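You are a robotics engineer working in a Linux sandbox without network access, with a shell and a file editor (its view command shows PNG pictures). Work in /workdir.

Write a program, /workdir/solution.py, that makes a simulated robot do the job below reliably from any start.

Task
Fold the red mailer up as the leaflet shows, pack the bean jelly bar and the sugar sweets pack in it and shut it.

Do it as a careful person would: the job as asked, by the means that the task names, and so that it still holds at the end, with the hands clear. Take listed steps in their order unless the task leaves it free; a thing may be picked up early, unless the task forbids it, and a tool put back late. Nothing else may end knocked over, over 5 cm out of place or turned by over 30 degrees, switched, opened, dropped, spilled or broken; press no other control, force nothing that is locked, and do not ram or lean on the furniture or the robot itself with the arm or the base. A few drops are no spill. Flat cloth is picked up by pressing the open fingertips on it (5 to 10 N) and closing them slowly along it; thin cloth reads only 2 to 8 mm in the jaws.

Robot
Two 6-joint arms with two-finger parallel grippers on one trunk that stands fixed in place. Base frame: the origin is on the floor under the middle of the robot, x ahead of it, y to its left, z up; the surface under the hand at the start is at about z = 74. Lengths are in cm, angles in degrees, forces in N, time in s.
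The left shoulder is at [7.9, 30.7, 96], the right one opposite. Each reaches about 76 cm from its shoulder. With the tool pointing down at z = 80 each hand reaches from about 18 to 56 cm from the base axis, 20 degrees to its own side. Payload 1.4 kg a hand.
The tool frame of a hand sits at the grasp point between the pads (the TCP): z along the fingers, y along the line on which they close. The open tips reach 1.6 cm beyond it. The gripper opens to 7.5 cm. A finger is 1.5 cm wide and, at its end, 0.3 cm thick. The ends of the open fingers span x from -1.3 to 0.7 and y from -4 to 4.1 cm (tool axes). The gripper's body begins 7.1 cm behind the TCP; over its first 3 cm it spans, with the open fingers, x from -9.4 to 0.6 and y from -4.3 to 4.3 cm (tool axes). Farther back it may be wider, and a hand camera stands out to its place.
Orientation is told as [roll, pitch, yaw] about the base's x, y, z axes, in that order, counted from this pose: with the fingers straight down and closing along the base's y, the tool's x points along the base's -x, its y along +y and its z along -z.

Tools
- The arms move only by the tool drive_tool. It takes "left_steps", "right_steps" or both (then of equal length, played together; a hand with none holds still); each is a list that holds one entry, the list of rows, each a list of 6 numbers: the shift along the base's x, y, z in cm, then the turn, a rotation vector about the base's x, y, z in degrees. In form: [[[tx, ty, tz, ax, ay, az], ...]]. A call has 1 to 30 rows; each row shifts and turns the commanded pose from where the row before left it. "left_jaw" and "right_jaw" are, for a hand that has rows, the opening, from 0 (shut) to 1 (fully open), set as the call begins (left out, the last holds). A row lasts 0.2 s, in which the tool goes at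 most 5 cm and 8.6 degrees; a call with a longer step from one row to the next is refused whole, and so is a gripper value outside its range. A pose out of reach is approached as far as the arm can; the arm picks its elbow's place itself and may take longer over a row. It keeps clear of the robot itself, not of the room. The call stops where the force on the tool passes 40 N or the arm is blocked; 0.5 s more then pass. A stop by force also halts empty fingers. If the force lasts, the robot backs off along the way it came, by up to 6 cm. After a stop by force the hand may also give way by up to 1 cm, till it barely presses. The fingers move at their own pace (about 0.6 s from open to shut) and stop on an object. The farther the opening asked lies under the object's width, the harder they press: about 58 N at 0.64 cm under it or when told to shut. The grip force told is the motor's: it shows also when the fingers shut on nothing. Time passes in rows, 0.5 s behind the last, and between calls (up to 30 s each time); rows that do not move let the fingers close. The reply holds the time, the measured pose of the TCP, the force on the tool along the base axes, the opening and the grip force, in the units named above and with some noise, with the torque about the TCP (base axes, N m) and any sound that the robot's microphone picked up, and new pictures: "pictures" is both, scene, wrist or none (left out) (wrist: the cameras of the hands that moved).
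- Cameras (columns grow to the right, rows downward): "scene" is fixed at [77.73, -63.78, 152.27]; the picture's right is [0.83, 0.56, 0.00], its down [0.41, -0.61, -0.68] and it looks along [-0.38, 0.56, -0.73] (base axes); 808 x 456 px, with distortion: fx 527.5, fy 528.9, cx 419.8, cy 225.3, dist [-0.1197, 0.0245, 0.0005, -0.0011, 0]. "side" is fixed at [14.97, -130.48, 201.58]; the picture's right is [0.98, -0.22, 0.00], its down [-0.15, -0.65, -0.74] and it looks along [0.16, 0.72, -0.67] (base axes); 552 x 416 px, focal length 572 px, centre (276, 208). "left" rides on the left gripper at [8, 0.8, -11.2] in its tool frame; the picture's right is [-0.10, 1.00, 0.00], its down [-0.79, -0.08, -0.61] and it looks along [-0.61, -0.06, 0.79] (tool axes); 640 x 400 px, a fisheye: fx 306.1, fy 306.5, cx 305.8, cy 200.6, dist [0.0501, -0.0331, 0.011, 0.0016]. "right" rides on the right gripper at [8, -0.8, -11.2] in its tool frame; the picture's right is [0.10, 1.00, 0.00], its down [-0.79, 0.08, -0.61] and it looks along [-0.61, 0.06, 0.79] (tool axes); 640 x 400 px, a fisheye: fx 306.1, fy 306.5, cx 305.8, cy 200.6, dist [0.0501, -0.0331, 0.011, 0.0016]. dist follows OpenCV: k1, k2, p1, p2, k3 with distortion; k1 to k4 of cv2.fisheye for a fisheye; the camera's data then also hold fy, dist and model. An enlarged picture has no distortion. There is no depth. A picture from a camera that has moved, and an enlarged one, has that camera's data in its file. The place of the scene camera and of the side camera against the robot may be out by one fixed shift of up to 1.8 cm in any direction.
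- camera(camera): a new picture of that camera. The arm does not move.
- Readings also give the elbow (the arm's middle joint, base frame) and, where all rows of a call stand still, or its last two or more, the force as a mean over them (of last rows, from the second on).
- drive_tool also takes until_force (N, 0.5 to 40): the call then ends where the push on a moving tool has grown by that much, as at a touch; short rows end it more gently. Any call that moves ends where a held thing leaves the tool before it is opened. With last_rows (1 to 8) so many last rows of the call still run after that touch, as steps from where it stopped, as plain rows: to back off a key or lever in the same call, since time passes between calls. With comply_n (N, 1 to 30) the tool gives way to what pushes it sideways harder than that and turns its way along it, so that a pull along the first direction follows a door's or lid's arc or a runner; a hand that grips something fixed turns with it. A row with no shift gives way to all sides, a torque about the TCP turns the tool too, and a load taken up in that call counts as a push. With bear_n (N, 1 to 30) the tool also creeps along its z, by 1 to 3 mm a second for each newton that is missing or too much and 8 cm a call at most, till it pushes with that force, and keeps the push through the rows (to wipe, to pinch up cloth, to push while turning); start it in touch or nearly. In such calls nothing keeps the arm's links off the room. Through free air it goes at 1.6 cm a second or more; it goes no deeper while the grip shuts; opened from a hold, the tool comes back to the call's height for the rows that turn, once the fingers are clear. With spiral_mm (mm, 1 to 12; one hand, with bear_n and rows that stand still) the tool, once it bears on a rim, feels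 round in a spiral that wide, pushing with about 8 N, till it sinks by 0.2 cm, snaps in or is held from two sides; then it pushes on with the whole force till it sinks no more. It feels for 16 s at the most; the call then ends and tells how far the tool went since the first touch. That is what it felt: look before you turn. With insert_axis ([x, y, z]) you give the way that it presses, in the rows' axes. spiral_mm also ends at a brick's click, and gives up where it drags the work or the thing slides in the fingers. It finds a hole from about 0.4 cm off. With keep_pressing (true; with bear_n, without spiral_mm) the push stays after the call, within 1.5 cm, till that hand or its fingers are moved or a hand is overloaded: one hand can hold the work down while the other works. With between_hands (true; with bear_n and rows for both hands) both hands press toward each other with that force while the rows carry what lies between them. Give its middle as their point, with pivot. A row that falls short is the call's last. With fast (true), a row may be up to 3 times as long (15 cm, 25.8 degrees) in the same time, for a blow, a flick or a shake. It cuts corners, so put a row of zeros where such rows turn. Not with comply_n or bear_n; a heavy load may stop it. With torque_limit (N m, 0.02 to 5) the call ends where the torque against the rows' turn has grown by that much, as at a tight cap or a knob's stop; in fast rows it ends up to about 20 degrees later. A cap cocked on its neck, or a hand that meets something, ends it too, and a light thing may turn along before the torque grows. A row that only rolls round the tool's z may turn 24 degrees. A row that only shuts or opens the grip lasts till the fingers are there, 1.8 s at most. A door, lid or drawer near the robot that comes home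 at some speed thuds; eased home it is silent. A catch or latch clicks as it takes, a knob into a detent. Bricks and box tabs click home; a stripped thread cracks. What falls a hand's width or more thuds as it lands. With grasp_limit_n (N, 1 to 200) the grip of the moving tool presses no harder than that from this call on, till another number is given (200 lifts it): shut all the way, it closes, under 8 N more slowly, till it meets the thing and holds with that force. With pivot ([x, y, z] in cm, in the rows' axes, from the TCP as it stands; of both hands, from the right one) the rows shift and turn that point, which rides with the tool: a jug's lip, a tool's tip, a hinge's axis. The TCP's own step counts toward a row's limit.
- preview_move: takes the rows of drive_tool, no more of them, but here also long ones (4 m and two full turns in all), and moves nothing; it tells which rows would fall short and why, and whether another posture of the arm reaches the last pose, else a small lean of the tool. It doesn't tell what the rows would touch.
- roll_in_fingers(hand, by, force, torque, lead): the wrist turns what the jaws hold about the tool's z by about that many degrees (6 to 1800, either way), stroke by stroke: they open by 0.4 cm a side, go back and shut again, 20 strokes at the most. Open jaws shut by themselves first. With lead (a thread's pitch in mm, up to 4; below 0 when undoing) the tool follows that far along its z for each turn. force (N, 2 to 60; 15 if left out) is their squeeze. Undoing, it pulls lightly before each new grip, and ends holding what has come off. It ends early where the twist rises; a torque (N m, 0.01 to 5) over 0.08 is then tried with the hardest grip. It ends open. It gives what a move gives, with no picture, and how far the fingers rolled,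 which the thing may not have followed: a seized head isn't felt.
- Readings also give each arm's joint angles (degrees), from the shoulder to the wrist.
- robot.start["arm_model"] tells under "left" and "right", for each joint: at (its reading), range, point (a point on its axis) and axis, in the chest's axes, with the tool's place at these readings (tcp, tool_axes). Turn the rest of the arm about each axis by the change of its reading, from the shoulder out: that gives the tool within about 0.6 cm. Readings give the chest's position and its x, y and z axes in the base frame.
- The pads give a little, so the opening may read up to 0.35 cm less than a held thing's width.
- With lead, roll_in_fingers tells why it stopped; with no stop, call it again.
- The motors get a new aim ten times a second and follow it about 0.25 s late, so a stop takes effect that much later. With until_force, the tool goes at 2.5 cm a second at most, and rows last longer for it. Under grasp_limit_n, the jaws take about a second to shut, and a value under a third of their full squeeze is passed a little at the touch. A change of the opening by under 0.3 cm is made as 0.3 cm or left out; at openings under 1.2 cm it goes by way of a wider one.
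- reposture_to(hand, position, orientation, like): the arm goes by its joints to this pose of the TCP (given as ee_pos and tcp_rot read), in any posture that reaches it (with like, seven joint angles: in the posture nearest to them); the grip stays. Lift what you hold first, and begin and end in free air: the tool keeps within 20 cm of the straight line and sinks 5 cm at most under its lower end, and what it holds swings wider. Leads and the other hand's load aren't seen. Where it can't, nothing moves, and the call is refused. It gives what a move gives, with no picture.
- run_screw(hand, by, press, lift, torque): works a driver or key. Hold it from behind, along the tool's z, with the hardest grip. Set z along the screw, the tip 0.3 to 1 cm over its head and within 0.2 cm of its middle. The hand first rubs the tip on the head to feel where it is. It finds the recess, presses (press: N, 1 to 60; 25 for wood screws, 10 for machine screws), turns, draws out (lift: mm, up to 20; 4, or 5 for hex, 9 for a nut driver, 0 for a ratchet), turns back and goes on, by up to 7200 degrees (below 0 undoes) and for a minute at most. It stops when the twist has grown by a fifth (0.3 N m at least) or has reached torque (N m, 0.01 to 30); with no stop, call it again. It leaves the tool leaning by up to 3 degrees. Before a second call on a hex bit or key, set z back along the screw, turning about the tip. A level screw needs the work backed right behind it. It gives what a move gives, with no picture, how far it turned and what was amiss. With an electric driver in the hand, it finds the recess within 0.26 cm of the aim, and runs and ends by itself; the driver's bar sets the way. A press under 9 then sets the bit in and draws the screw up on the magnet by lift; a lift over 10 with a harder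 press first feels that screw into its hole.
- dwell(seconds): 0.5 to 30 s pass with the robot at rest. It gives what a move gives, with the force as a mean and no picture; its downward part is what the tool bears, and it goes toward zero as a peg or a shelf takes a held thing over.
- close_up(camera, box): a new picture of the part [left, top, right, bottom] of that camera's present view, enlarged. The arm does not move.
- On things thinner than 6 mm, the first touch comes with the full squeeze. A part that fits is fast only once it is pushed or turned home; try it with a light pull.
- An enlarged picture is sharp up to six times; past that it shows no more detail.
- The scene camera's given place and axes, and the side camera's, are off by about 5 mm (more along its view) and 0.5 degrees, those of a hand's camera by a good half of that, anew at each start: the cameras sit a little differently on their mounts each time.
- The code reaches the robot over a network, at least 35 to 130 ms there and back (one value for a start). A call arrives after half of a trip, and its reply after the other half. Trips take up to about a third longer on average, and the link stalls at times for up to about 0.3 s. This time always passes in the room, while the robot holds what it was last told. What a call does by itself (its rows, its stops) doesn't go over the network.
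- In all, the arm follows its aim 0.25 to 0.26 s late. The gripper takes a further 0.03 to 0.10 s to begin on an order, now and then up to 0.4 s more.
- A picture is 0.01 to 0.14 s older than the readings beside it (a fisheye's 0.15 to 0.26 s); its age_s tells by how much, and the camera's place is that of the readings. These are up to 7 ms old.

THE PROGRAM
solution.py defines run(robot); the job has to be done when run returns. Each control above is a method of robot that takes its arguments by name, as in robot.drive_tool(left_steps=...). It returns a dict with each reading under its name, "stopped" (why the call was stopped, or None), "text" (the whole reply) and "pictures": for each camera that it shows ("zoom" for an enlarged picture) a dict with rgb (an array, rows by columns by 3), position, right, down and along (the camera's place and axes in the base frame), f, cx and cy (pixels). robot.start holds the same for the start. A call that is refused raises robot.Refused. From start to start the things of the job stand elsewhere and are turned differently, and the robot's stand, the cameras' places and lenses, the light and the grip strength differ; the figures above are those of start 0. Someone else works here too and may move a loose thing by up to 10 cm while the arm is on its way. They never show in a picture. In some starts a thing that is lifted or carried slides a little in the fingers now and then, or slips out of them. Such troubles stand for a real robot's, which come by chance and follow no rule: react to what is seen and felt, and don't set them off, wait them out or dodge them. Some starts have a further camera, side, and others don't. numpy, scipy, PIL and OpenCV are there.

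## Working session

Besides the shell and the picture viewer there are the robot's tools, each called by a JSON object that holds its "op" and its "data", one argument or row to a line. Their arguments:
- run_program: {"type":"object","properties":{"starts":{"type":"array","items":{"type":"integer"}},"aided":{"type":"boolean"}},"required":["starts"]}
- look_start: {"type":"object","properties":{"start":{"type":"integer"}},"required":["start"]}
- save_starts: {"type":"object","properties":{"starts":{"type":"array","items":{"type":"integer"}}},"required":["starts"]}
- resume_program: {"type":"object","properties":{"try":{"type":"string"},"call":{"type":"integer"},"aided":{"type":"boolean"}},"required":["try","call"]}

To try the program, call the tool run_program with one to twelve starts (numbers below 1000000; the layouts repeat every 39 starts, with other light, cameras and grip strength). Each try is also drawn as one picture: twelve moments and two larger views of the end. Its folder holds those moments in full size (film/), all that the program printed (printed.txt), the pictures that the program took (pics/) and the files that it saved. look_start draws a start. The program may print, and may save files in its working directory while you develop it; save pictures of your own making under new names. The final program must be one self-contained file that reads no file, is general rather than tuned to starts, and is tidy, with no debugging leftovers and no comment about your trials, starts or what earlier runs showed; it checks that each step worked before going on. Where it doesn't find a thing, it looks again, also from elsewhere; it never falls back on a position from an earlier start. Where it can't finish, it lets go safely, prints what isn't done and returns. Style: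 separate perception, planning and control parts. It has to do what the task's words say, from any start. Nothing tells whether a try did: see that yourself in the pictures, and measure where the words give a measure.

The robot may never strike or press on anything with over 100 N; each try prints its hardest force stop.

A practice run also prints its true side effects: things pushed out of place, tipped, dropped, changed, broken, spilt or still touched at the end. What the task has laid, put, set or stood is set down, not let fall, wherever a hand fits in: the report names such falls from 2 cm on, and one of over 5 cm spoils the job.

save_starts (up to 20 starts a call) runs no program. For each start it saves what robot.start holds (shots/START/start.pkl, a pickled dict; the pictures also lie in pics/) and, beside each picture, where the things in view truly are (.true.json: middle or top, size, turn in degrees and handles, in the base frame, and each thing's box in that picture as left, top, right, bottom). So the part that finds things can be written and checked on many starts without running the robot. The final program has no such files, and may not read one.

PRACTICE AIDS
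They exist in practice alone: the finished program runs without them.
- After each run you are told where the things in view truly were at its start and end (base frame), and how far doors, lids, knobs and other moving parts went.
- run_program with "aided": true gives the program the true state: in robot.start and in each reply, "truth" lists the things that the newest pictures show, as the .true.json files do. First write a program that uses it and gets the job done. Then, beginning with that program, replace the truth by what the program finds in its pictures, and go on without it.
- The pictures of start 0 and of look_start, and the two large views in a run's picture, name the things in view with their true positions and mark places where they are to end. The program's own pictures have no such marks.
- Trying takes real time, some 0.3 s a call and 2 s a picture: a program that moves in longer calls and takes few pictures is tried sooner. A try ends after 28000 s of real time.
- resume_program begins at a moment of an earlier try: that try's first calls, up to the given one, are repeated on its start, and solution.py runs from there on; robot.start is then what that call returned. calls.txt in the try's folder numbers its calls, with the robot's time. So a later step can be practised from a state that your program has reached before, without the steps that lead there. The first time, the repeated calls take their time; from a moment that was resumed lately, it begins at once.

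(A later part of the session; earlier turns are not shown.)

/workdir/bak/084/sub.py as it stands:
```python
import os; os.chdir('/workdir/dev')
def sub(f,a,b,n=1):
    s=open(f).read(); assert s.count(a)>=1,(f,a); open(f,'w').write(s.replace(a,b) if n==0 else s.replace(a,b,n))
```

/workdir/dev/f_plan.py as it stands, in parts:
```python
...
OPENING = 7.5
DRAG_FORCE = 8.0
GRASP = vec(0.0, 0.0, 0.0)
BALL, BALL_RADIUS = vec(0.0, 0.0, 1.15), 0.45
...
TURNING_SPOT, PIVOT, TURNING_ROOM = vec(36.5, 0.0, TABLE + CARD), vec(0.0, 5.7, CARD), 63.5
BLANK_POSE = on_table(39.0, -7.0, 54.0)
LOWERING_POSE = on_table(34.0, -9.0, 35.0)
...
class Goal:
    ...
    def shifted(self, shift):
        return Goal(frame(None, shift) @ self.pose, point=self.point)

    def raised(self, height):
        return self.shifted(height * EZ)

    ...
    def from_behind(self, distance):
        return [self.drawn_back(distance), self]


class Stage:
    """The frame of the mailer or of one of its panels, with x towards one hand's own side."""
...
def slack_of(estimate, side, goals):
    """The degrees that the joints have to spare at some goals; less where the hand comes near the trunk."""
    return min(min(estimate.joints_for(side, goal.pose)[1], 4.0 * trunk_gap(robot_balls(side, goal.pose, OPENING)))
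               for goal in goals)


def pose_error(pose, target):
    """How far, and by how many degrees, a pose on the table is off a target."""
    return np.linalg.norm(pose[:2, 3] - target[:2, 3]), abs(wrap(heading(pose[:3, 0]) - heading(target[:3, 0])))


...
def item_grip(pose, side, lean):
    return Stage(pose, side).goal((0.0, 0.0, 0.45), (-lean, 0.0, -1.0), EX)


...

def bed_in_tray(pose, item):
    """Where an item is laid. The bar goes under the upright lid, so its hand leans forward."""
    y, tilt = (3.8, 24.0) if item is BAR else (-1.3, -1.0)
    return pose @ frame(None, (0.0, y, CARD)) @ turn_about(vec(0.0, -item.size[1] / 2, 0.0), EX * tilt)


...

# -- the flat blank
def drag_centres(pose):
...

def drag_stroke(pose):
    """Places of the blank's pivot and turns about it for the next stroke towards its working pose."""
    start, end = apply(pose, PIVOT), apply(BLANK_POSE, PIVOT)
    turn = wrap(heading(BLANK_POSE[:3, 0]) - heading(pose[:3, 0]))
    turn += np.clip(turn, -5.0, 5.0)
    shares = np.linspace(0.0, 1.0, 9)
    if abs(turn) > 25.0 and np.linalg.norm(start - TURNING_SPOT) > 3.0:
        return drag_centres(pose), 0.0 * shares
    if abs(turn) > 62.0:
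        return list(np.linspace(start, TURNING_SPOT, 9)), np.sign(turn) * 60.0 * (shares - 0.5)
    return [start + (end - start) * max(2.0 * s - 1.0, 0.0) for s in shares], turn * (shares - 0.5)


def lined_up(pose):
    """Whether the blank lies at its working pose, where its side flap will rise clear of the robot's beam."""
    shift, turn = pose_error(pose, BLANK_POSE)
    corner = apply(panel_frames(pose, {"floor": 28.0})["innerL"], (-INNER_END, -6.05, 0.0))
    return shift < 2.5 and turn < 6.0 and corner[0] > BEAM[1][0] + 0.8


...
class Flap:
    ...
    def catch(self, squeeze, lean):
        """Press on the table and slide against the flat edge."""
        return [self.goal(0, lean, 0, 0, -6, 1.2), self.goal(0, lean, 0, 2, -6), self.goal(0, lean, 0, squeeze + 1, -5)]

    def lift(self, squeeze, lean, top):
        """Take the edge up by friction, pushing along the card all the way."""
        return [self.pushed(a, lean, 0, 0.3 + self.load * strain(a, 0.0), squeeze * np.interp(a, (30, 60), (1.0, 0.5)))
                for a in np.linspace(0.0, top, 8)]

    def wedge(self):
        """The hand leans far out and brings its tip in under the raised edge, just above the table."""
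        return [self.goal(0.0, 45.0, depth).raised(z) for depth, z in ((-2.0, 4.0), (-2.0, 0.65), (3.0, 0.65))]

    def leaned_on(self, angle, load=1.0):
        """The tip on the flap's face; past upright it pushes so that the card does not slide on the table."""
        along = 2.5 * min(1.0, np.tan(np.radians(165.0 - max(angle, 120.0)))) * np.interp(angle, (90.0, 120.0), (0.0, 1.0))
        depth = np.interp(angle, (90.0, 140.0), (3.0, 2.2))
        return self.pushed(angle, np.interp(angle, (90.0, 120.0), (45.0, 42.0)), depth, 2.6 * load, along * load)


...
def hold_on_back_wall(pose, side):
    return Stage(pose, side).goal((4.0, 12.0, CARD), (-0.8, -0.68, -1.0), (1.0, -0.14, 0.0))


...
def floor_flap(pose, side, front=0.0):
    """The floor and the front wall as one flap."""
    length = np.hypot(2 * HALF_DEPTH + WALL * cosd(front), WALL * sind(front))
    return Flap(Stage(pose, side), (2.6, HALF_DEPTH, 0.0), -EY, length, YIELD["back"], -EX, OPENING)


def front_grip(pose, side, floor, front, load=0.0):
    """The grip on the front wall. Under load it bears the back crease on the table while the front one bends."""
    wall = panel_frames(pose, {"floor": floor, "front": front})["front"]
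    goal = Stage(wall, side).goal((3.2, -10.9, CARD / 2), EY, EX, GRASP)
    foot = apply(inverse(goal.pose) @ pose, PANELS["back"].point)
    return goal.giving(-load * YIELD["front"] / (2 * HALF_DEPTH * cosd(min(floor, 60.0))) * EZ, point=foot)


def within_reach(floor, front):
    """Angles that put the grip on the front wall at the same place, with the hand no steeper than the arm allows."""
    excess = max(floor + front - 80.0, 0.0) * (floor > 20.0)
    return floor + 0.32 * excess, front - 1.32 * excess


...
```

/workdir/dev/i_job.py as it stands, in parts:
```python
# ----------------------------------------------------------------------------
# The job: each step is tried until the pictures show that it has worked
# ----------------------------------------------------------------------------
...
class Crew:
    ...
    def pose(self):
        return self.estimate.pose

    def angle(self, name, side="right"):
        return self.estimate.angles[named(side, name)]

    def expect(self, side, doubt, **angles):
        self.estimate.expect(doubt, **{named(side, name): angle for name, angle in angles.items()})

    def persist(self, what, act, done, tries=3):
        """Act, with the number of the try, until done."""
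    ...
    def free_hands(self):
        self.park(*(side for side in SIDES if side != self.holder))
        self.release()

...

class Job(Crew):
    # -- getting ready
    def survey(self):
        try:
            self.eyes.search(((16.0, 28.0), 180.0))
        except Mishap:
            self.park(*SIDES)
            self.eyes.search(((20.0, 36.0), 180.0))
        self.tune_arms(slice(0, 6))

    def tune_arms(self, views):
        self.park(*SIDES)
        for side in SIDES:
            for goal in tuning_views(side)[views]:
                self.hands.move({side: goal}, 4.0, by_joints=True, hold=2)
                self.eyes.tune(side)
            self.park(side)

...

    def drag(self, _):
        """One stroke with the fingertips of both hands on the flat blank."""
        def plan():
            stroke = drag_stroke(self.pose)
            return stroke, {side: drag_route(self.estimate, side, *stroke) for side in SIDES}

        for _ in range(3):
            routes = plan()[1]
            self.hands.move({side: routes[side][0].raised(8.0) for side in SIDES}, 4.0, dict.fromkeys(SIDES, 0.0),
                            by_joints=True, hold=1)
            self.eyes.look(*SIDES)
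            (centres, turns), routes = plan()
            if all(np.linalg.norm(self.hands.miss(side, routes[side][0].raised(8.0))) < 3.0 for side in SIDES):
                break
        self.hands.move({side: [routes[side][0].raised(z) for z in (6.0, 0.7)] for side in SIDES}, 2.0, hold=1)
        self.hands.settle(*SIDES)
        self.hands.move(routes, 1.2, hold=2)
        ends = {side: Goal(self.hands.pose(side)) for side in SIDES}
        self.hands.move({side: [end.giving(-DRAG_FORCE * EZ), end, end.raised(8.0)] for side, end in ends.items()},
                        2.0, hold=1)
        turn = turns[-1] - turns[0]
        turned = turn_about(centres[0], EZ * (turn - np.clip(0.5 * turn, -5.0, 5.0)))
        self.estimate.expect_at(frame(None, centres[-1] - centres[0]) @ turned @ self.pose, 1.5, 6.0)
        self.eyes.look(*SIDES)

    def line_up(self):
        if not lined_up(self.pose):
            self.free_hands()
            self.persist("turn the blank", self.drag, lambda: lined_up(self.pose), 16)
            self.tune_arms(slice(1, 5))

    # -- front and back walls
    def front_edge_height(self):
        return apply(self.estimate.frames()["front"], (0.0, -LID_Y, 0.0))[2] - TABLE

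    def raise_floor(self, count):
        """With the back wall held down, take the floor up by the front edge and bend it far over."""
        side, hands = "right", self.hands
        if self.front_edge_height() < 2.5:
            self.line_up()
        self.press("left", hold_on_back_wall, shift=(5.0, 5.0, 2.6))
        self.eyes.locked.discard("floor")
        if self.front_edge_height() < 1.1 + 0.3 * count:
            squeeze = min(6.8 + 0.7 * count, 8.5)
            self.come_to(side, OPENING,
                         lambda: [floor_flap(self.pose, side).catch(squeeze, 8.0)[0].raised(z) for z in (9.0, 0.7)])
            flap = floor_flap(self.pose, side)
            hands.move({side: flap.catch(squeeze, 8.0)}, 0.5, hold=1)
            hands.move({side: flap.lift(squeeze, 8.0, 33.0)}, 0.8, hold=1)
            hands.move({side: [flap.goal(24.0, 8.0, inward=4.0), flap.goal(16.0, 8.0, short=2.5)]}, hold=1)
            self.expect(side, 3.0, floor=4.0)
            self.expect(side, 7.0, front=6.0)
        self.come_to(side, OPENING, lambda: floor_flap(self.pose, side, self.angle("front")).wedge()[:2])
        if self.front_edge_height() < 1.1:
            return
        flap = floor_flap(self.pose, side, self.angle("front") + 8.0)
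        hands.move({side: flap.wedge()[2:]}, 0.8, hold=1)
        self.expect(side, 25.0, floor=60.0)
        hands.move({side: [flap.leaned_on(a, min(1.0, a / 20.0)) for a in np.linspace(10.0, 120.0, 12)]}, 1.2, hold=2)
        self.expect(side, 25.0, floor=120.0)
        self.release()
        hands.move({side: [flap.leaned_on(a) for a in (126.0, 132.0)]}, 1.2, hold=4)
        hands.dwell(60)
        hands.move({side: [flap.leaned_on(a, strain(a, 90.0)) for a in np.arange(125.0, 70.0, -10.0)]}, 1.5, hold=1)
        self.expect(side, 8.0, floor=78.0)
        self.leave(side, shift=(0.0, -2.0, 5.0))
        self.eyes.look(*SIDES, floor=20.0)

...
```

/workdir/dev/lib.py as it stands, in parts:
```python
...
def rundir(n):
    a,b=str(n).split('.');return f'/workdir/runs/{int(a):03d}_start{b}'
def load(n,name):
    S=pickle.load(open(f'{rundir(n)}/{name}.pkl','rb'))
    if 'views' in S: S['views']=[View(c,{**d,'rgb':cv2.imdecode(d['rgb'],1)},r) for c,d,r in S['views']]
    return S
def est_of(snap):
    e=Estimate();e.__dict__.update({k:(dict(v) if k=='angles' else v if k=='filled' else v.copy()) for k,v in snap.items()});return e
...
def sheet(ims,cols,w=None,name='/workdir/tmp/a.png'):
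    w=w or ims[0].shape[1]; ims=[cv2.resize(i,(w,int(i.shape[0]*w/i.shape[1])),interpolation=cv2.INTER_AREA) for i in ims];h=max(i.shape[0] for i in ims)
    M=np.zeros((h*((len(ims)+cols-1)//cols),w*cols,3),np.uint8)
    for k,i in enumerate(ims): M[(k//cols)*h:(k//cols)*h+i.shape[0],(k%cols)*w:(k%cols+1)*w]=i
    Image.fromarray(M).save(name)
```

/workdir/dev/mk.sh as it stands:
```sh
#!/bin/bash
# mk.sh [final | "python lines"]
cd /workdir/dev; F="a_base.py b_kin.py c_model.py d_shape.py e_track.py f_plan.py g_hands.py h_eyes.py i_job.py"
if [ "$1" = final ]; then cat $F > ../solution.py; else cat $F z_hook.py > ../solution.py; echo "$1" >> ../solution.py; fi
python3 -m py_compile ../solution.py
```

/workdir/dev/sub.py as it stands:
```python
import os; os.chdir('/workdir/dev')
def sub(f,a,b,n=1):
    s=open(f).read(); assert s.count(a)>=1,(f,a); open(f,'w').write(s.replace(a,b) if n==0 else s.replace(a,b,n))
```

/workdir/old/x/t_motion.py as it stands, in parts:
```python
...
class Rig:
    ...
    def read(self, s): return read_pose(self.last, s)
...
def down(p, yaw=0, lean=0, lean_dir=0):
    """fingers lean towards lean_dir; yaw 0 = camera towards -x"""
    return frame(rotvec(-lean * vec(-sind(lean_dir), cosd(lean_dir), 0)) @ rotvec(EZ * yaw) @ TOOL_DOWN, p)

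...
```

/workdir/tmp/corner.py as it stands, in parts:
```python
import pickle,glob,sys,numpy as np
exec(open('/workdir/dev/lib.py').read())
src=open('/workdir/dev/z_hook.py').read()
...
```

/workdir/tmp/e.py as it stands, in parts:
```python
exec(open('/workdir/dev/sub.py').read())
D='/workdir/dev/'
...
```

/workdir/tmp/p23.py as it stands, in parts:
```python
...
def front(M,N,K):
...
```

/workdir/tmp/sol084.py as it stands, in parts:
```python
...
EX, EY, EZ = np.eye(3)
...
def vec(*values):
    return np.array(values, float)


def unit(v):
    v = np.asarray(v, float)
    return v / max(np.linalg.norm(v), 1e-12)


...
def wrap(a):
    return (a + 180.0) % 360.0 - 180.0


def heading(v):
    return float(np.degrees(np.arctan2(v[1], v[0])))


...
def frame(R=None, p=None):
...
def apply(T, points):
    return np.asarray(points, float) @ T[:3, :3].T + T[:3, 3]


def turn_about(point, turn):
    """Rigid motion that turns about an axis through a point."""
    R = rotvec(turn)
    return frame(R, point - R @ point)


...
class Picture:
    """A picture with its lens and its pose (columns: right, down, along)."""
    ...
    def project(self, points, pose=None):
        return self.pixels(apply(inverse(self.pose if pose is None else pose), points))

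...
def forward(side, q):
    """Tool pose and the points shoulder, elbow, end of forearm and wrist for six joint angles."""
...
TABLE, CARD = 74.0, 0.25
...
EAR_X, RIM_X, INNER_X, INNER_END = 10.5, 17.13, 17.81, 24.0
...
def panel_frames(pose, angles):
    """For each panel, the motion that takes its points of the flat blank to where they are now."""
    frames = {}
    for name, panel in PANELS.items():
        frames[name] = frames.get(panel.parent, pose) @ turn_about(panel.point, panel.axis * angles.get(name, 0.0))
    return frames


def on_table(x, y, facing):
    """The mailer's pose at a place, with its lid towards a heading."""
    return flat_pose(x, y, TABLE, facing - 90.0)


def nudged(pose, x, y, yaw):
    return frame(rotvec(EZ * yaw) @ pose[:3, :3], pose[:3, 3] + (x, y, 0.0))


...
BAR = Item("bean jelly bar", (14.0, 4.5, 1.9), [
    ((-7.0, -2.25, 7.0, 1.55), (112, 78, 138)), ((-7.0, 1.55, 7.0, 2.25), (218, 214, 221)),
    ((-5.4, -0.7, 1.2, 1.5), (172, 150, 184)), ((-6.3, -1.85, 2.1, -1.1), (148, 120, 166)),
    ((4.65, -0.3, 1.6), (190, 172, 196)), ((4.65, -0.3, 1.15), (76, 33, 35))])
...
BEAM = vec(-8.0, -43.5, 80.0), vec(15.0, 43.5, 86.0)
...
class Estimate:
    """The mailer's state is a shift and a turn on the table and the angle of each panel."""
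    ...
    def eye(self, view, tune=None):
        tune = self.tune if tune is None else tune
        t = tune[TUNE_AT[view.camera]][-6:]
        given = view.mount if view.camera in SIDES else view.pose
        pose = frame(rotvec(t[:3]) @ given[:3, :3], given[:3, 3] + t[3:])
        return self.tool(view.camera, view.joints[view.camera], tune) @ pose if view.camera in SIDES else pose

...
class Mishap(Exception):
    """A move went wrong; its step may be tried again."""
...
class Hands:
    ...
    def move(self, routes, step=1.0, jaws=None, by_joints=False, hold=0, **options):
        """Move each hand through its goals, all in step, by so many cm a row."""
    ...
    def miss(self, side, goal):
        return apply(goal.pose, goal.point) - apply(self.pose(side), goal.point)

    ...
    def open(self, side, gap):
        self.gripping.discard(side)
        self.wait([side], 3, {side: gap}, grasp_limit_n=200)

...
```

```bash
cd /workdir; python3 - <<'E'
import json,glob
names=set()
for f in sorted(glob.glob('/workdir/shots/*/pics/*scene*.true.json'))[:39]:
    for t in json.load(open(f)) if isinstance(json.load(open(f)),list) else json.load(open(f)).get('things',[]):
        names.add(t['name'])
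print(names)
E
ls tmp/*.py | tr '\n' ' '; cat tmp/dry.py | head -70; cat dev/lib.py
```

```text
{'red mailer left front ear', 'red mailer right lid wing', 'bean jelly bar', 'red mailer left outer wall', 'red mailer right inner wall', 'red mailer left inner wall', 'red mailer inside', 'red mailer front wall', 'red mailer right outer wall', 'red mailer tuck flap', 'red mailer left wall top', 'red mailer left back ear', 'red mailer lid', 'red mailer right wall top', 'sugar sweets pack', 'red mailer', 'red mailer right back ear', 'red mailer left lid wing', 'red mailer back wall', 'red mailer right front ear'}
tmp/c1.py tmp/c2.py tmp/cal.py tmp/cal2.py tmp/corner.py tmp/dry.py tmp/e.py tmp/ed.py tmp/fr.py tmp/geo.py tmp/grip.py tmp/i1.py tmp/i2.py tmp/items.py tmp/kin.py tmp/m1.py tmp/outline.py tmp/p.py tmp/p1.py tmp/p10.py tmp/p11.py tmp/p12.py tmp/p13.py tmp/p14.py tmp/p15.py tmp/p16.py tmp/p17.py tmp/p18.py tmp/p19.py tmp/p2.py tmp/p20.py tmp/p21.py tmp/p22.py tmp/p23.py tmp/p3.py tmp/p4.py tmp/p5.py tmp/p6.py tmp/p7.py tmp/p8.py tmp/p9.py tmp/q.py tmp/q1.py tmp/q2.py tmp/rect.py tmp/s.py tmp/s1.py tmp/show.py tmp/sol081.py tmp/sol084.py tmp/stiff.py tmp/stiff2.py tmp/stiff3.py tmp/t1.py tmp/t2.py tmp/t3.py tmp/t4.py tmp/t5.py tmp/tab.py tmp/top.py tmp/x1.py # dry run against a fake robot that follows its commands, with eyes that believe what is expected
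import sys,os,pickle,glob,json,time
os.chdir('/workdir/tmp')
F="a_base.py b_kin.py c_model.py d_shape.py e_track.py f_plan.py g_hands.py h_eyes.py i_job.py".split()
for f in F: exec(compile(open('/workdir/dev/'+f).read(),f,'exec'))
LIMIT=1.2
class Fake:
    class Refused(Exception): pass
    def __init__(s,n):
        s.start=pickle.load(open(f'/workdir/shots/{n}/start.pkl','rb'));T={};s.n=0
        for f in glob.glob(f'/workdir/shots/{n}/pics/*.true.json'):
            for t in json.load(open(f))['things']: T[t['name']]=t
        s.T=T;s.P={x:read_pose(s.start,x) for x in SIDES};s.g={x:7.5 for x in SIDES};s.rows=0;s.out={};s.log=[]
        s.items={i:flat_pose(*T[i.name]['centre'][:2],TABLE,T[i.name]['yaw']) for i in (BAR,PACK)};s.held={}
    def reply(s,**k):
        r=dict(stopped=None,text='',t=0,**k);s.n+=1
        for x in SIDES:
            T=forward(x,JOB.hands.rest[x])[0]
            r[x+'_ee_pos']=T[:3,3];r[x+'_tcp_rot']=Rotation.from_matrix(T[:3,:3]@TOOL_DOWN.T).as_euler('xyz',degrees=True)
            r[x+'_joint angles']=np.insert(JOB.hands.rest[x],2,0);r[x+'_finger_gap']=s.g[x]
        return r
    def drive_tool(s,**k):
        H=JOB.hands;est=H.estimate;bad={}
        f=sys._getframe(1);w=[];loc={}
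        while f and f.f_code.co_name!='<module>':
            if f.f_code.co_filename=='i_job.py' and f.f_code.co_name not in('<lambda>','persist','run'): w.append((f.f_code.co_name,f.f_lineno));loc[f.f_code.co_name]=f.f_locals
            f=f.f_back
        names=[a for a,_ in w]
        n=max(len(k.get(x+'_steps',[[]])[0]) for x in SIDES);s.rows+=n
        for x in SIDES:
            if x+'_jaw' in k:
                s.g[x]=7.5*k[x+'_jaw']
                if s.g[x]==0 and 'grasp_limit_n' in k:
                    if names[0]=='take': it=loc['take']['item'];s.g[x]=it.size[1];s.held[x]=(it,inverse(s.P[x])@s.items[it])
                    else: s.g[x]={'grip_card':.25,'clamp_ears':.4}.get(names[0],.9)
                elif x in s.held: it,rel=s.held.pop(x);M=s.P[x]@rel;s.items[it]=flat_pose(M[0,3],M[1,3],TABLE,heading(M[:3,0]))
        F=est.frames();free=not any(np.any(H.lead[x]) for x in SIDES if x+'_steps' in k)
        for i in range(n):
            B={}
            for x in SIDES:
                if x+'_steps' in k:
                    row=k[x+'_steps'][0][i]
                    assert np.linalg.norm(row[:3])<5 and np.linalg.norm(row[3:])<8.6,(row,w)
                    s.P[x]=frame(rotvec(row[3:])@s.P[x][:3,:3],s.P[x][:3,3]+row[:3])
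                B[x]=robot_balls(x,s.P[x] if x+'_steps' in k else H.aim(x),s.g[x])
                if x+'_steps' in k:
                    m={'slack':backward(x,s.P[x])[1]/4,'trunk':trunk_gap(B[x])}
                    if free:
                        m['card']=card_gap(B[x][FINGERS.stop:],F,PANELS)+.5;b=B[x][FINGERS.stop:];m['table']=np.min(b[:,2]-b[:,3])-TABLE+.5
                    if names[0]=='travel': m['fcard']=card_gap(B[x],F,PANELS)+.7
                    for it,M in s.items.items():
                        if not {'take','set_aside','lay_in'}&set(names): o=it.outline(M);m['item']=min(m.get('item',9),box_gap(B[x],o.min(0),o.max(0)+2*EZ)+.5)
                    for a,v in m.items(): bad[x[0]+a]=min(v,bad.get(x[0]+a,9))
            bad['hands']=min(bad.get('hands',9),ball_gap(B['left'],B['right'])/2)
        if names[0]=='take' and 'rake_route' in open('/workdir/dev/i_job.py').read().split('\n')[w[0][1]-1]:
            L=loc['take'];M=s.items[L['item']];a=M[:3,1];s.items[L['item']]=frame(None,a*np.sign(a@(ARM_ROOT[L['side']]-M[:3,3]))*(8.7 if n>=5 else 0))@M;s.log.append('rake')
        for a,v in bad.items():
            if v<LIMIT: key=('<'.join(f'{a}:{b}' for a,b in w[:3]),a);s.out[key]=min(round(float(v),1),s.out.get(key,9))
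        r=s.reply()
        if names[0]=='seat_tabs' and 'grasp_limit_n' in k: r['text']='click'
        return r
    def dwell(s,**k): return s.reply()
def _look(self,*sides,**rival): FK.pics+=len(sides)+len(self.fixed);FK.looks+=1
def _search(self,*a,**k): m=FK.T['red mailer'];self.estimate.pose=flat_pose(*m['centre'][:2],TABLE,m['yaw'])
def _find(self,item,*a,**k): FK.pics+=1;self.places[item]=FK.items[item];return True
Eyes.look,Eyes.search,Eyes.find,Eyes.tune=_look,_search,_find,lambda *a:None
_J=Job.__init__
def _init(self,robot):
    global JOB;JOB=self;_J(self,robot)
Job.__init__=_init
import glob,json,pickle,sys,time,os
from PIL import Image
for _f in 'a_base b_kin c_model d_shape e_track f_plan g_hands h_eyes'.split(): exec(compile(open(f'/workdir/dev/{_f}.py').read(),_f,'exec'))
np.set_printoptions(suppress=True,linewidth=200,precision=2)
def truth_of(s):
    T={}
    for f in glob.glob(f'/workdir/shots/{s}/pics/*.true.json'):
        for t in json.load(open(f))['things']: T[t['name']]=t
    return T
def rundir(n):
    a,b=str(n).split('.');return f'/workdir/runs/{int(a):03d}_start{b}'
def load(n,name):
    S=pickle.load(open(f'{rundir(n)}/{name}.pkl','rb'))
    if 'views' in S: S['views']=[View(c,{**d,'rgb':cv2.imdecode(d['rgb'],1)},r) for c,d,r in S['views']]
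    return S
def est_of(snap):
    e=Estimate();e.__dict__.update({k:(dict(v) if k=='angles' else v if k=='filled' else v.copy()) for k,v in snap.items()});return e
def draw(view,est,scale=1.0,wire=True):
    im=cv2.resize(view.rgb,None,fx=scale,fy=scale,interpolation=cv2.INTER_CUBIC);eye=est.eye(view);F=est.frames()
    px=lambda u:tuple(int(v) for v in np.clip(np.round(((u+.5)*scale-.5)*16),-1e6,1e6))
    if wire:
        pts=placed(F,MARK_PANEL,MARK_POINT)[0];ok=(pts-eye[:3,3])@eye[:3,2]>1
        for u in view.project(pts[ok],eye): cv2.circle(im,px(u),8,(255,255,0),-1,cv2.LINE_AA,4)
    e=Edges(view,eye,F,est.screening_balls(view));o=e.search(np.full(len(e.points),3.0))
    for u,d in zip(e.pixels,o): cv2.circle(im,px(u),20,(0,255,0) if abs(d)<1.5 else (0,120,255),-1,cv2.LINE_AA,4)
    return im
def sheet(ims,cols,w=None,name='/workdir/tmp/a.png'):
    w=w or ims[0].shape[1]; ims=[cv2.resize(i,(w,int(i.shape[0]*w/i.shape[1])),interpolation=cv2.INTER_AREA) for i in ims];h=max(i.shape[0] for i in ims)
    M=np.zeros((h*((len(ims)+cols-1)//cols),w*cols,3),np.uint8)
    for k,i in enumerate(ims): M[(k//cols)*h:(k//cols)*h+i.shape[0],(k%cols)*w:(k%cols+1)*w]=i
    Image.fromarray(M).save(name)
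```

```bash
cd /workdir; cat > tmp/leaf.py <<'E'
exec(open('/workdir/dev/lib.py').read())
ims=[]
for n in range(39):
    s=pickle.load(open(f'/workdir/shots/{n}/start.pkl','rb'));p=Picture(s['pictures']['scene'])
    k=5;X,Y=np.meshgrid(np.arange(50,80,1/k),np.arange(35,-35,-1/k))
    u=p.project(np.stack([X,Y,0*X+74],-1)).astype(np.float32);im=cv2.remap(p.rgb,u[...,0],u[...,1],cv2.INTER_LINEAR)
    for x,c in((65,(0,255,0)),(70,(0,0,255))): cv2.line(im,(int((x-50)*k),0),(int((x-50)*k),1000),c,1)
    cv2.putText(im,str(n),(2,14),0,.5,(0,0,0),2);ims.append(im)
sheet(ims,13,120)
E
python3 tmp/leaf.py
```

```text
(no output)
```

View /workdir/tmp/a.png

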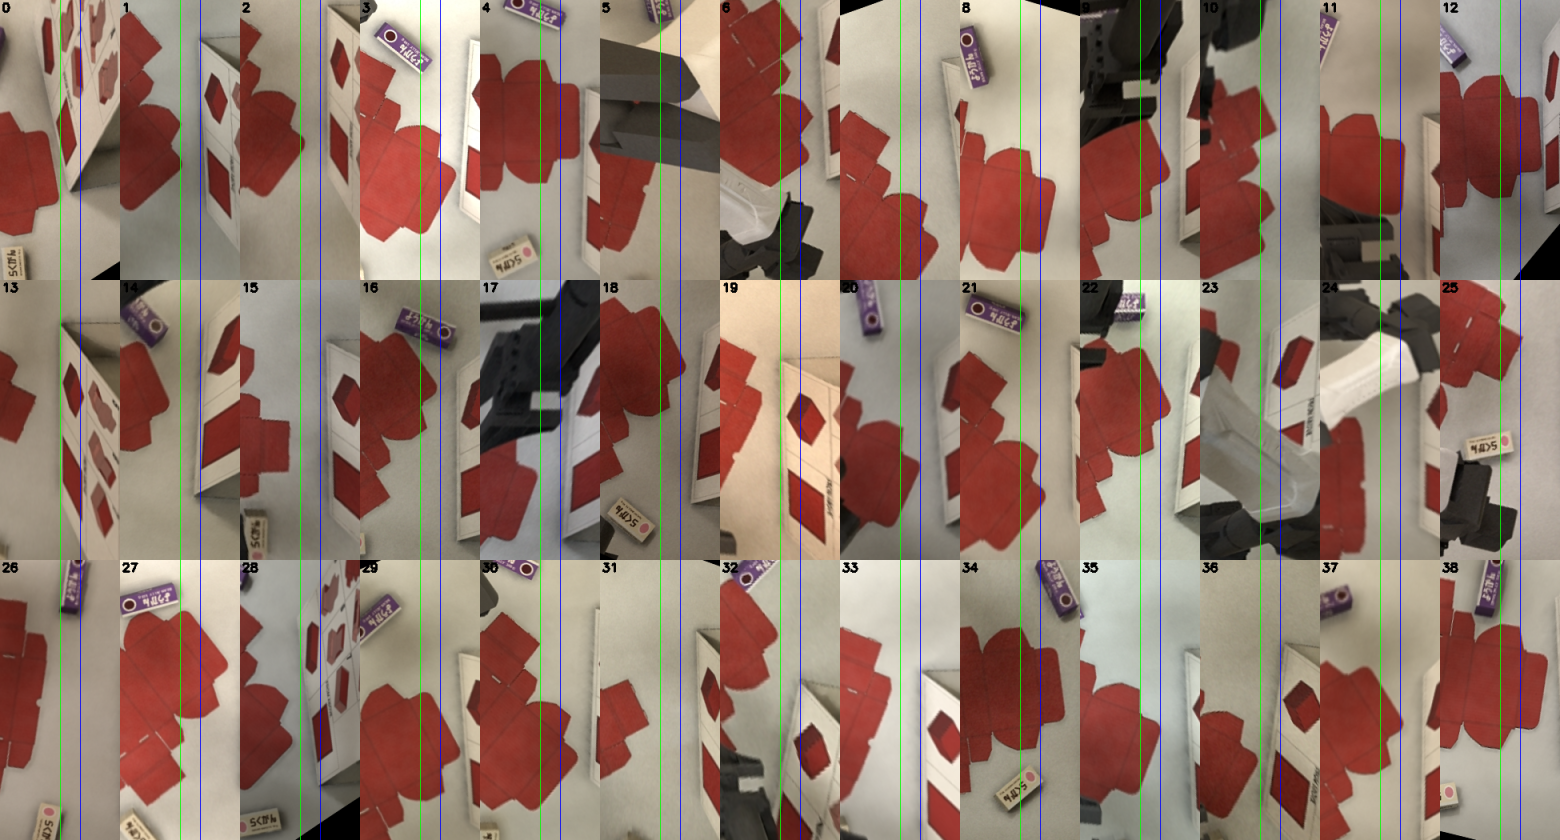

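```bash
cd /workdir; cat > tmp/leaf2.py <<'E'
exec(open('/workdir/dev/lib.py').read())
ims=[]
for r in ('83.0','84.13'):
    for f in sorted(glob.glob(rundir(r)+'/L*.pkl'))[:45]:
        S=pickle.load(open(f,'rb'))
        if 'drag' in S['at'] and S['kind']=='look': last=f[-9:-4]
    S=load(r,last);e=est_of(S['post']);print(r,last,e.pose[:2,3],heading(e.pose[:3,1]))
    for v in S['views']:
        if v.camera in ('right',): continue
        k=12;X,Y=np.meshgrid(np.arange(52,74,1/k),np.arange(24,-12,-1/k))
        u=v.project(np.stack([X,Y,0*X+74],-1),e.eye(v)).astype(np.float32);im=cv2.remap(v.rgb,u[...,0],u[...,1],cv2.INTER_LINEAR)
        for x,c in((65,(0,255,0)),(70,(0,0,255))): cv2.line(im,(int((x-52)*k),0),(int((x-52)*k),1000),c,1)
        cv2.putText(im,r+v.camera,(2,14),0,.5,(0,0,0),2);ims.append(im)
sheet(ims,6)
E
python3 tmp/leaf2.py
```

```text
83.0 L0113 [39.15 -7.07] 57.30317557771622
84.13 L0145 [38.38 -6.64] 54.34354980474079
```

View /workdir/tmp/a.png

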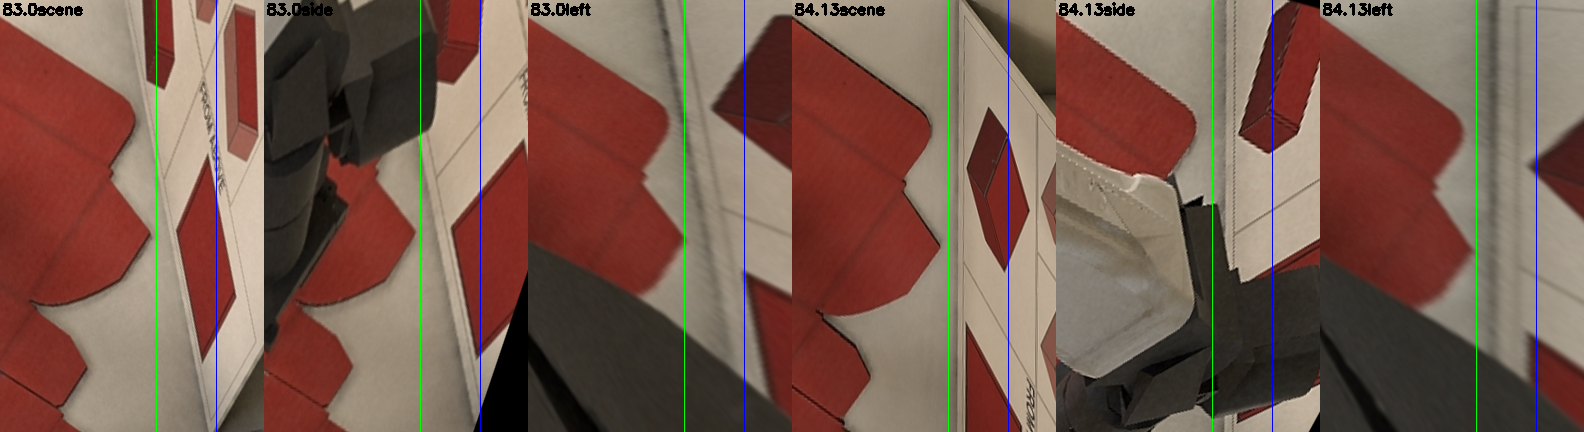

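```bash
cd /workdir/dev; python3 - <<'E'
exec(open('/workdir/dev/sub.py').read())
sub('f_plan.py', "BLANK_POSE = on_table(39.0, -7.0, 54.0)", "BLANK_POSE = on_table(39.8, -7.0, 57.5)")
sub('f_plan.py', '''def drag_stroke(pose):
    """Places of the blank's pivot and turns about it for the next stroke towards its working pose."""
    start, end = apply(pose, PIVOT), apply(BLANK_POSE, PIVOT)
    turn = wrap(heading(BLANK_POSE[:3, 0]) - heading(pose[:3, 0]))
    turn += np.clip(turn, -5.0, 5.0)
''', '''def drag_stroke(pose, target):
    """Places of the blank's pivot and turns about it for the next stroke towards a target pose."""
    start, end = apply(pose, PIVOT), apply(target, PIVOT)
    turn = wrap(heading(target[:3, 0]) - heading(pose[:3, 0]))
    turn += np.clip(turn, -DRAG_PLAY, DRAG_PLAY)
''')
sub('f_plan.py', "DRAG_FORCE = 8.0\n", "DRAG_FORCE, DRAG_PLAY = 8.0, 2.5\n")
sub('f_plan.py', '''def lined_up(pose):
    """Whether the blank lies at its working pose, where its side flap will rise clear of the robot's beam."""
    shift, turn = pose_error(pose, BLANK_POSE)
    corner = apply(panel_frames(pose, {"floor": 28.0})["innerL"], (-INNER_END, -6.05, 0.0))
    return shift < 2.5 and turn < 6.0 and corner[0] > BEAM[1][0] + 0.8
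''', '''def lined_up(pose, target):
    shift, turn = pose_error(pose, target)
    return shift < 2.2 and turn < 5.0


def nearer_beam(pose, target):
    """How much nearer to the robot's beam the blank's side flap will rise than it would at a target pose."""
    here, there = (apply(panel_frames(p, {"floor": 28.0})["innerL"], (-INNER_END, -6.05, 0.0)) for p in (pose, target))
    return there[0] - here[0]
''')
sub('i_job.py', "    def drag(self, _):", "    def drag(self, _=None):")
sub('i_job.py', "stroke = drag_stroke(self.pose)", "stroke = drag_stroke(self.pose, self.blank_place)")
sub('i_job.py', "np.clip(0.5 * turn, -5.0, 5.0)", "np.clip(0.5 * turn, -DRAG_PLAY, DRAG_PLAY)")
sub('i_job.py', '''        if not lined_up(self.pose):
            self.free_hands()
            self.persist("turn the blank", self.drag, lambda: lined_up(self.pose), 16)
            self.tune_arms(slice(1, 5))
''', '''        if not lined_up(self.pose, self.blank_place):
            self.free_hands()
            self.persist("turn the blank", self.drag, lambda: lined_up(self.pose, self.blank_place), 16)
            self.tune_arms(slice(1, 5))
        for _ in range(2):
            if nearer_beam(self.pose, self.blank_place) > 0.5:
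                self.free_hands()
                self.drag()
''')
sub('i_job.py', '''class Job(Crew):
    # -- getting ready
''', '''class Job(Crew):
    blank_place = BLANK_POSE

    # -- getting ready
''')
sub('i_job.py', '''        if self.front_edge_height() < 2.5:
            self.line_up()
''', '''        if self.angle("floor") < 12.0:
            self.line_up()
''')
sub('i_job.py', '''        self.expect(side, 25.0, floor=60.0)
        hands.move({side: [flap.leaned_on(a, min(1.0, a / 20.0)) for a in np.linspace(10.0, 120.0, 12)]}, 1.2, hold=2)
''', '''        rise = [flap.leaned_on(a, min(1.0, a / 20.0)) for a in np.linspace(10.0, 120.0, 12)]
        hands.move({side: rise[:4]}, 1.2, hold=1)
        if hands.miss(side, rise[3]) @ unit(rise[3].force) > 1.3:
            hands.move({side: [rise[1], rise[0], flap.wedge()[1]]}, 1.2)
            self.blank_place = nudged(self.blank_place, 1.2 - nearer_beam(self.pose, self.blank_place), 0.0, 0.0)
            raise Mishap("the side flap catches under the beam")
        self.expect(side, 25.0, floor=60.0)
        hands.move({side: rise[4:]}, 1.2, hold=2)
''')
E
sed -n 70,100p ../tmp/dry.py; cd ..; python3 tmp/dry.py '[1]' 2>&1 | tail -30
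```

```text
Job.__init__=_init
class Enough(BaseException): pass
_p=Crew.persist
def _persist(self,what,act,done,*a,**k):
    if UNTIL and what.startswith(UNTIL): raise Enough
    def logged(c):
        if c or what.startswith(('set','turn')): FK.log.append(f'{what[:12]}#{c}')
        act(c)
    return _p(self,what,logged,done,*a,**k)
Crew.persist=_persist
_m=Mishap.__init__
def _hm(self,*a): _m(self,*a);FK.log.append('MISHAP '+a[0])
Mishap.__init__=_hm
UNTIL=sys.argv[2] if len(sys.argv)>2 else None
for n in eval(sys.argv[1]):
    FK=Fake(n);FK.pics=FK.looks=0;t=time.time()
    try: run(FK)
    except Enough: pass
    print(n,'calls',FK.n,'rows',FK.rows,'looks',FK.looks,'pics',FK.pics,f'{time.time()-t:.0f}s',*FK.log)
    for (w,a),v in FK.out.items(): print('    ',w,a,v)
The mailer is folded, packed and shut.
1 calls 416 rows 3126 looks 57 pics 193 13s set the suga#0 turn the bla#0 turn the bla#1 turn the bla#2
     drag:261<line_up:273<raise_floor:288 ltrunk 0.9
     leave:72<release:84<raise_floor:315 lcard -1.1
     leave:72<release:84<raise_floor:315 ltable -1.3
     leave:78<release:84<raise_floor:315 lcard 0.7
     leave:72<release:84<free_hands:88 rcard -1.6
     leave:72<release:84<free_hands:88 lcard -1.4
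     double_side:472<fold_side:519<lock_side:527 rcard -1.1
     seat_tabs:490<fold_side:520<lock_side:527 rcard -1.1
     lift_side:426<fold_side:509<lock_side:527 lcard 0.8
     double_side:472<fold_side:519<lock_side:527 lcard -1.1
     seat_tabs:490<fold_side:520<lock_side:527 lcard -1.1
     lay_in:556<pack:568 rcard 0.7
     lay_in:557<pack:568 rcard -0.2
     lay_in:560<pack:568 rcard 0.1
     come_to:64<back_up:636<crease_tuck:651 litem -0.2
     back_up:638<crease_tuck:651<shut:691 litem -0.4
     tuck_in:684<shut:692 rcard -1.3
     leave:72<release:84<free_hands:88 ltable 0.9
     leave:72<release:84<free_hands:88 litem -0.4
     leave:78<release:84<free_hands:88 litem -0.1
```

```bash
cd /workdir; sed "s#/workdir/dev/#/workdir/bak/084/#g" tmp/dry.py > tmp/dry_old.py; python3 tmp/dry_old.py '[1]' 2>&1 | grep -E "lay_in|raise_floor|drag"; cat > tmp/reach.py <<'E'
exec(open('/workdir/dev/lib.py').read())
e=Estimate()
for x,y,f in ((39,-7,54),(39.8,-7,57.5),(41.5,-7,57.5),(41.5,-7,62),(41.5,-7,53),(39.8,-5,62),(39.8,-9,62),(39.8,-5,53),(39.8,-9,53)):
    P=on_table(x,y,f);fl=floor_flap(P,'right',12.)
    s=lambda side,g:round(slack_of(e,side,g),1)
    print(x,y,f,'catch',s('right',fl.catch(7,8.)),'lift',s('right',fl.lift(7,8.,33.)),'wedge',s('right',fl.wedge()),'sweep',s('right',[fl.leaned_on(a) for a in np.linspace(10,132,14)]),'hold',s('left',hold_on_back_wall(P,'left').from_behind(5)),'grip',s('right',front_grip(P,'right',*within_reach(78,12)).from_behind(5)))
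E
python3 tmp/reach.py
```

```text
     drag:259<line_up:271<raise_floor:282 ltrunk 0.9
     leave:72<release:84<raise_floor:303 lcard -1.1
     leave:72<release:84<raise_floor:303 ltable -1.3
     leave:78<release:84<raise_floor:303 lcard 0.7
     lay_in:544<pack:556 rcard 0.7
     lay_in:545<pack:556 rcard 0.7
     lay_in:548<pack:556 rcard 0.6
39 -7 54 catch 34.9 lift 37.6 wedge 11.9 sweep 26.0 hold 48.1 grip 10.8
39.8 -7 57.5 catch 39.6 lift 40.1 wedge 18.6 sweep 22.4 hold 49.8 grip 6.7
41.5 -7 57.5 catch 46.4 lift 38.4 wedge 25.4 sweep 15.2 hold 49.5 grip 5.3
41.5 -7 62 catch 48.7 lift 36.9 wedge 30.4 sweep 13.9 hold 49.1 grip 0.8
41.5 -7 53 catch 44.3 lift 39.7 wedge 20.9 sweep 16.6 hold 47.3 grip 9.8
39.8 -5 62 catch 42.0 lift 38.3 wedge 23.6 sweep 16.1 hold 42.3 grip 4.4
39.8 -9 62 catch 42.0 lift 39.0 wedge 23.6 sweep 25.7 hold 42.3 grip -0.2
39.8 -5 53 catch 37.6 lift 40.4 wedge 14.1 sweep 19.1 hold 46.4 grip 13.3
39.8 -9 53 catch 37.6 lift 40.4 wedge 14.1 sweep 28.3 hold 48.8 grip 8.8
```

```bash
cd /workdir/dev; python3 - <<'E'
exec(open('/workdir/dev/sub.py').read())
sub('f_plan.py', "BLANK_POSE = on_table(39.8, -7.0, 57.5)", "BLANK_POSE = on_table(39.6, -6.7, 57.0)")
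sub('f_plan.py', "return shift < 2.2 and turn < 5.0", "return shift < 2.0 and turn < 4.5")
s=open('f_plan.py').read()
a=s.index('def bed_in_tray'); b=s.index('# -- the flat blank')
s=s[:a]+'''def bed_in_tray(pose, item, landing=False):
    """Where an item is laid, or first comes down. The bar goes under the upright lid, so its hand leans forward."""
    y, tilt = (3.8, 24.0) if item is BAR else (-2.4, -1.0) if landing else (-1.3, 2.5)
    return pose @ frame(None, (0.0, y, CARD)) @ turn_about(vec(0.0, -item.size[1] / 2, 0.0), EX * tilt)


def packing_route(pose, side, item, lean):
    """Low beside the tray, up, over its side wall, down, and back, which leaves room for the tuck flap in front."""
    goal, stage = item_grip(bed_in_tray(pose, item, True), side, lean), Stage(pose, side)
    shifts = (22.0, -4.0, 1.5), (21.0, -4.0, 7.8), (0.0, -4.0, 7.8), (0.0, -2.8 * (item is BAR), 7.2), (0.0, 0.0, 0.6)
    return ([goal.shifted(stage.axes @ shift) for shift in shifts]
            + [item_grip(bed_in_tray(pose, item), side, lean).raised(0.6)])


'''+s[b:]
open('f_plan.py','w').write(s)
E
cd ..; python3 tmp/dry.py '[1]' 2>&1 | grep -E "lay_in|raise_floor|drag|calls"; ls runs/084_start2/S05* runs/084_start3/S0[4-6]*; dev/mk.sh "OPT['override']=False; OPT['resume']=('/workdir/runs/084_start2/S0571.pkl','lay the sugar'); OPT['peek']=('lay_in','set_down'); OPT['cams']=('scene','side')"
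```

```text
1 calls 416 rows 3126 looks 57 pics 193 13s set the suga#0 turn the bla#0 turn the bla#1 turn the bla#2
     drag:261<line_up:273<raise_floor:288 ltrunk 0.9
     leave:72<release:84<raise_floor:315 lcard -1.1
     leave:72<release:84<raise_floor:315 ltable -1.2
     leave:78<release:84<raise_floor:315 lcard 0.7
     lay_in:556<pack:568 rcard 0.7
     lay_in:557<pack:568 rcard 0.7
     lay_in:560<pack:568 rcard 0.7
runs/084_start2/S0547.pkl
runs/084_start2/S0571.pkl
runs/084_start2/S0591.pkl
runs/084_start3/S0431.pkl
runs/084_start3/S0530.pkl
runs/084_start3/S0555.pkl
runs/084_start3/S0579.pkl
runs/084_start3/S0615.pkl
runs/084_start3/S0657.pkl
runs/084_start3/S0670.pkl
runs/084_start3/S0689.pkl
```

{"op": "resume_program", "data": {
  "try": "084_start2",
  "call": 571,
  "aided": true
}}

```text
start 2: the program ran to its end; ended at 1325 s after 193 calls; force stops 0; side effects: none; picture: runs/088_start2/film.png
truly, at the start (base frame, cm): red mailer middle [35.8, 10.4, 74.1], turned -127.0 degrees; bean jelly bar middle [51.9, 41.3, 74.9], turned -161.0 degrees; red mailer inside top [36.1, 10.2, 74.3], turned -127.0 degrees; sugar sweets pack middle [34.2, -24.0, 74.9], turned -46.0 degrees; red mailer right outer wall middle [27.4, -0.8, 74.1], turned to 0.0 degrees (shut 90.0, open 0.0); red mailer right wall top middle [25.3, -3.6, 74.1], turned to 0.0 degrees (shut 90.0, open 0.0); red mailer right inner wall middle [23.3, -6.4, 74.1], turned to 0.0 degrees (shut 90.0, open 0.0); red mailer right back ear middle [35.5, -6.2, 74.1], turned to 0.0 degrees (shut 90.0, open 0.0); red mailer right front ear middle [20.0, 5.3, 74.1], turned to -0.0 degrees (shut 90.0, open 0.0); red mailer back wall middle [43.6, 4.5, 74.1],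 turned to -0.0 degrees (shut 90.0, open 0.0); red mailer front wall middle [27.9, 16.2, 74.1], turned to 0.0 degrees (shut 90.0, open 0.0); red mailer right lid wing middle [44.3, -11.0, 74.1], turned to 0.0 degrees (shut 90.0, open 0.0); red mailer lid middle [51.4, -1.2, 74.1], turned to -0.0 degrees (shut 90.0, open 0.0); red mailer left outer wall middle [44.1, 21.6, 74.1], turned to 0.0 degrees (shut 90.0, open 0.0); red mailer left back ear middle [51.6, 15.4, 74.1], turned to 0.0 degrees (shut 90.0, open 0.0); red mailer left front ear middle [36.0, 27.0, 74.1], turned to -0.0 degrees (shut 90.0, open 0.0)
truly, at the end (base frame, cm): red mailer middle [40.3, -1.3, 74.1], turned -56.0 degrees; bean jelly bar middle [43.2, 0.7, 75.2], turned 121.0 degrees; red mailer inside top [40.6, -1.1, 74.3], turned -56.0 degrees; sugar sweets pack middle [37.5, -2.0, 75.2], turned 120.0 degrees; red mailer left wall top middle [34.5, 7.4, 80.5], turned to 80.5 degrees (shut 90.0, open 0.0); red mailer right front ear middle [43.0, -12.1, 77.2], turned to 89.6 degrees (shut 90.0, open 0.0); red mailer left back ear middle [37.5, 9.4, 77.1], turned to 89.6 degrees (shut 90.0, open 0.0); red mailer left outer wall middle [34.3, 7.7, 77.3], turned to 89.6 degrees (shut 90.0, open 0.0); red mailer right wall top middle [46.1, -10.1, 80.5], turned to 82.7 degrees (shut 90.0, open 0.0); red mailer left inner wall middle [34.7, 7.1, 77.5], turned to 98.8 degrees (shut 90.0, open 0.0); red mailer left lid wing middle [34.9, 6.7, 77.9], turned to 89.1 degrees (shut 90.0, open 0.0); red mailer right lid wing middle [45.7, -9.5, 77.9], turned to 89.1 degrees (shut 90.0, open 0.0); red mailer right outer wall middle [46.3, -10.4, 77.3], turned to 89.6 degrees (shut 90.0, open 0.0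); red mailer front wall middle [34.7, -5.1, 77.3], turned to 89.2 degrees (shut 90.0, open 0.0); red mailer right inner wall middle [45.9, -9.8, 77.4], turned to 96.6 degrees (shut 90.0, open 0.0); red mailer tuck flap middle [35.0, -4.9, 77.2], turned to 88.5 degrees (shut 90.0, open 0.0)
truly, parts that move: red mailer right outer wall turns from 90 (shut) to 0 (open) degrees: 0 at the start, 0 to 90.8 on the way, 89.6 at the end; red mailer right wall top turns from 90 (shut) to 0 (open) degrees: 0 at the start, 0 to 99.8 on the way, 82.7 at the end; red mailer right inner wall turns from 90 (shut) to 0 (open) degrees: 0 at the start, 0 to 109.5 on the way, 96.6 at the end; red mailer right back ear turns from 90 (shut) to 0 (open) degrees: 0 at the start, 0 to 142.6 on the way, 89.6 at the end; red mailer right front ear turns from 90 (shut) to 0 (open) degrees: -0 at the start, -26.4 to 151.6 on the way, 89.6 at the end; red mailer back wall turns from 90 (shut) to 0 (open) degrees: -0 at the start, -0 to 130.7 on the way, 91 at the end; red mailer front wall turns from 90 (shut) to 0 (open) degrees: 0 at the start, 0 to 147.2 on the way, 89.2 at the end; red mailer right lid wing turns from 90 (shut) to 0 (open) degrees: 0 at the start, -2.4 to 166.7 on the way, 89.1 at the end
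The mailer is folded, packed and shut.
```

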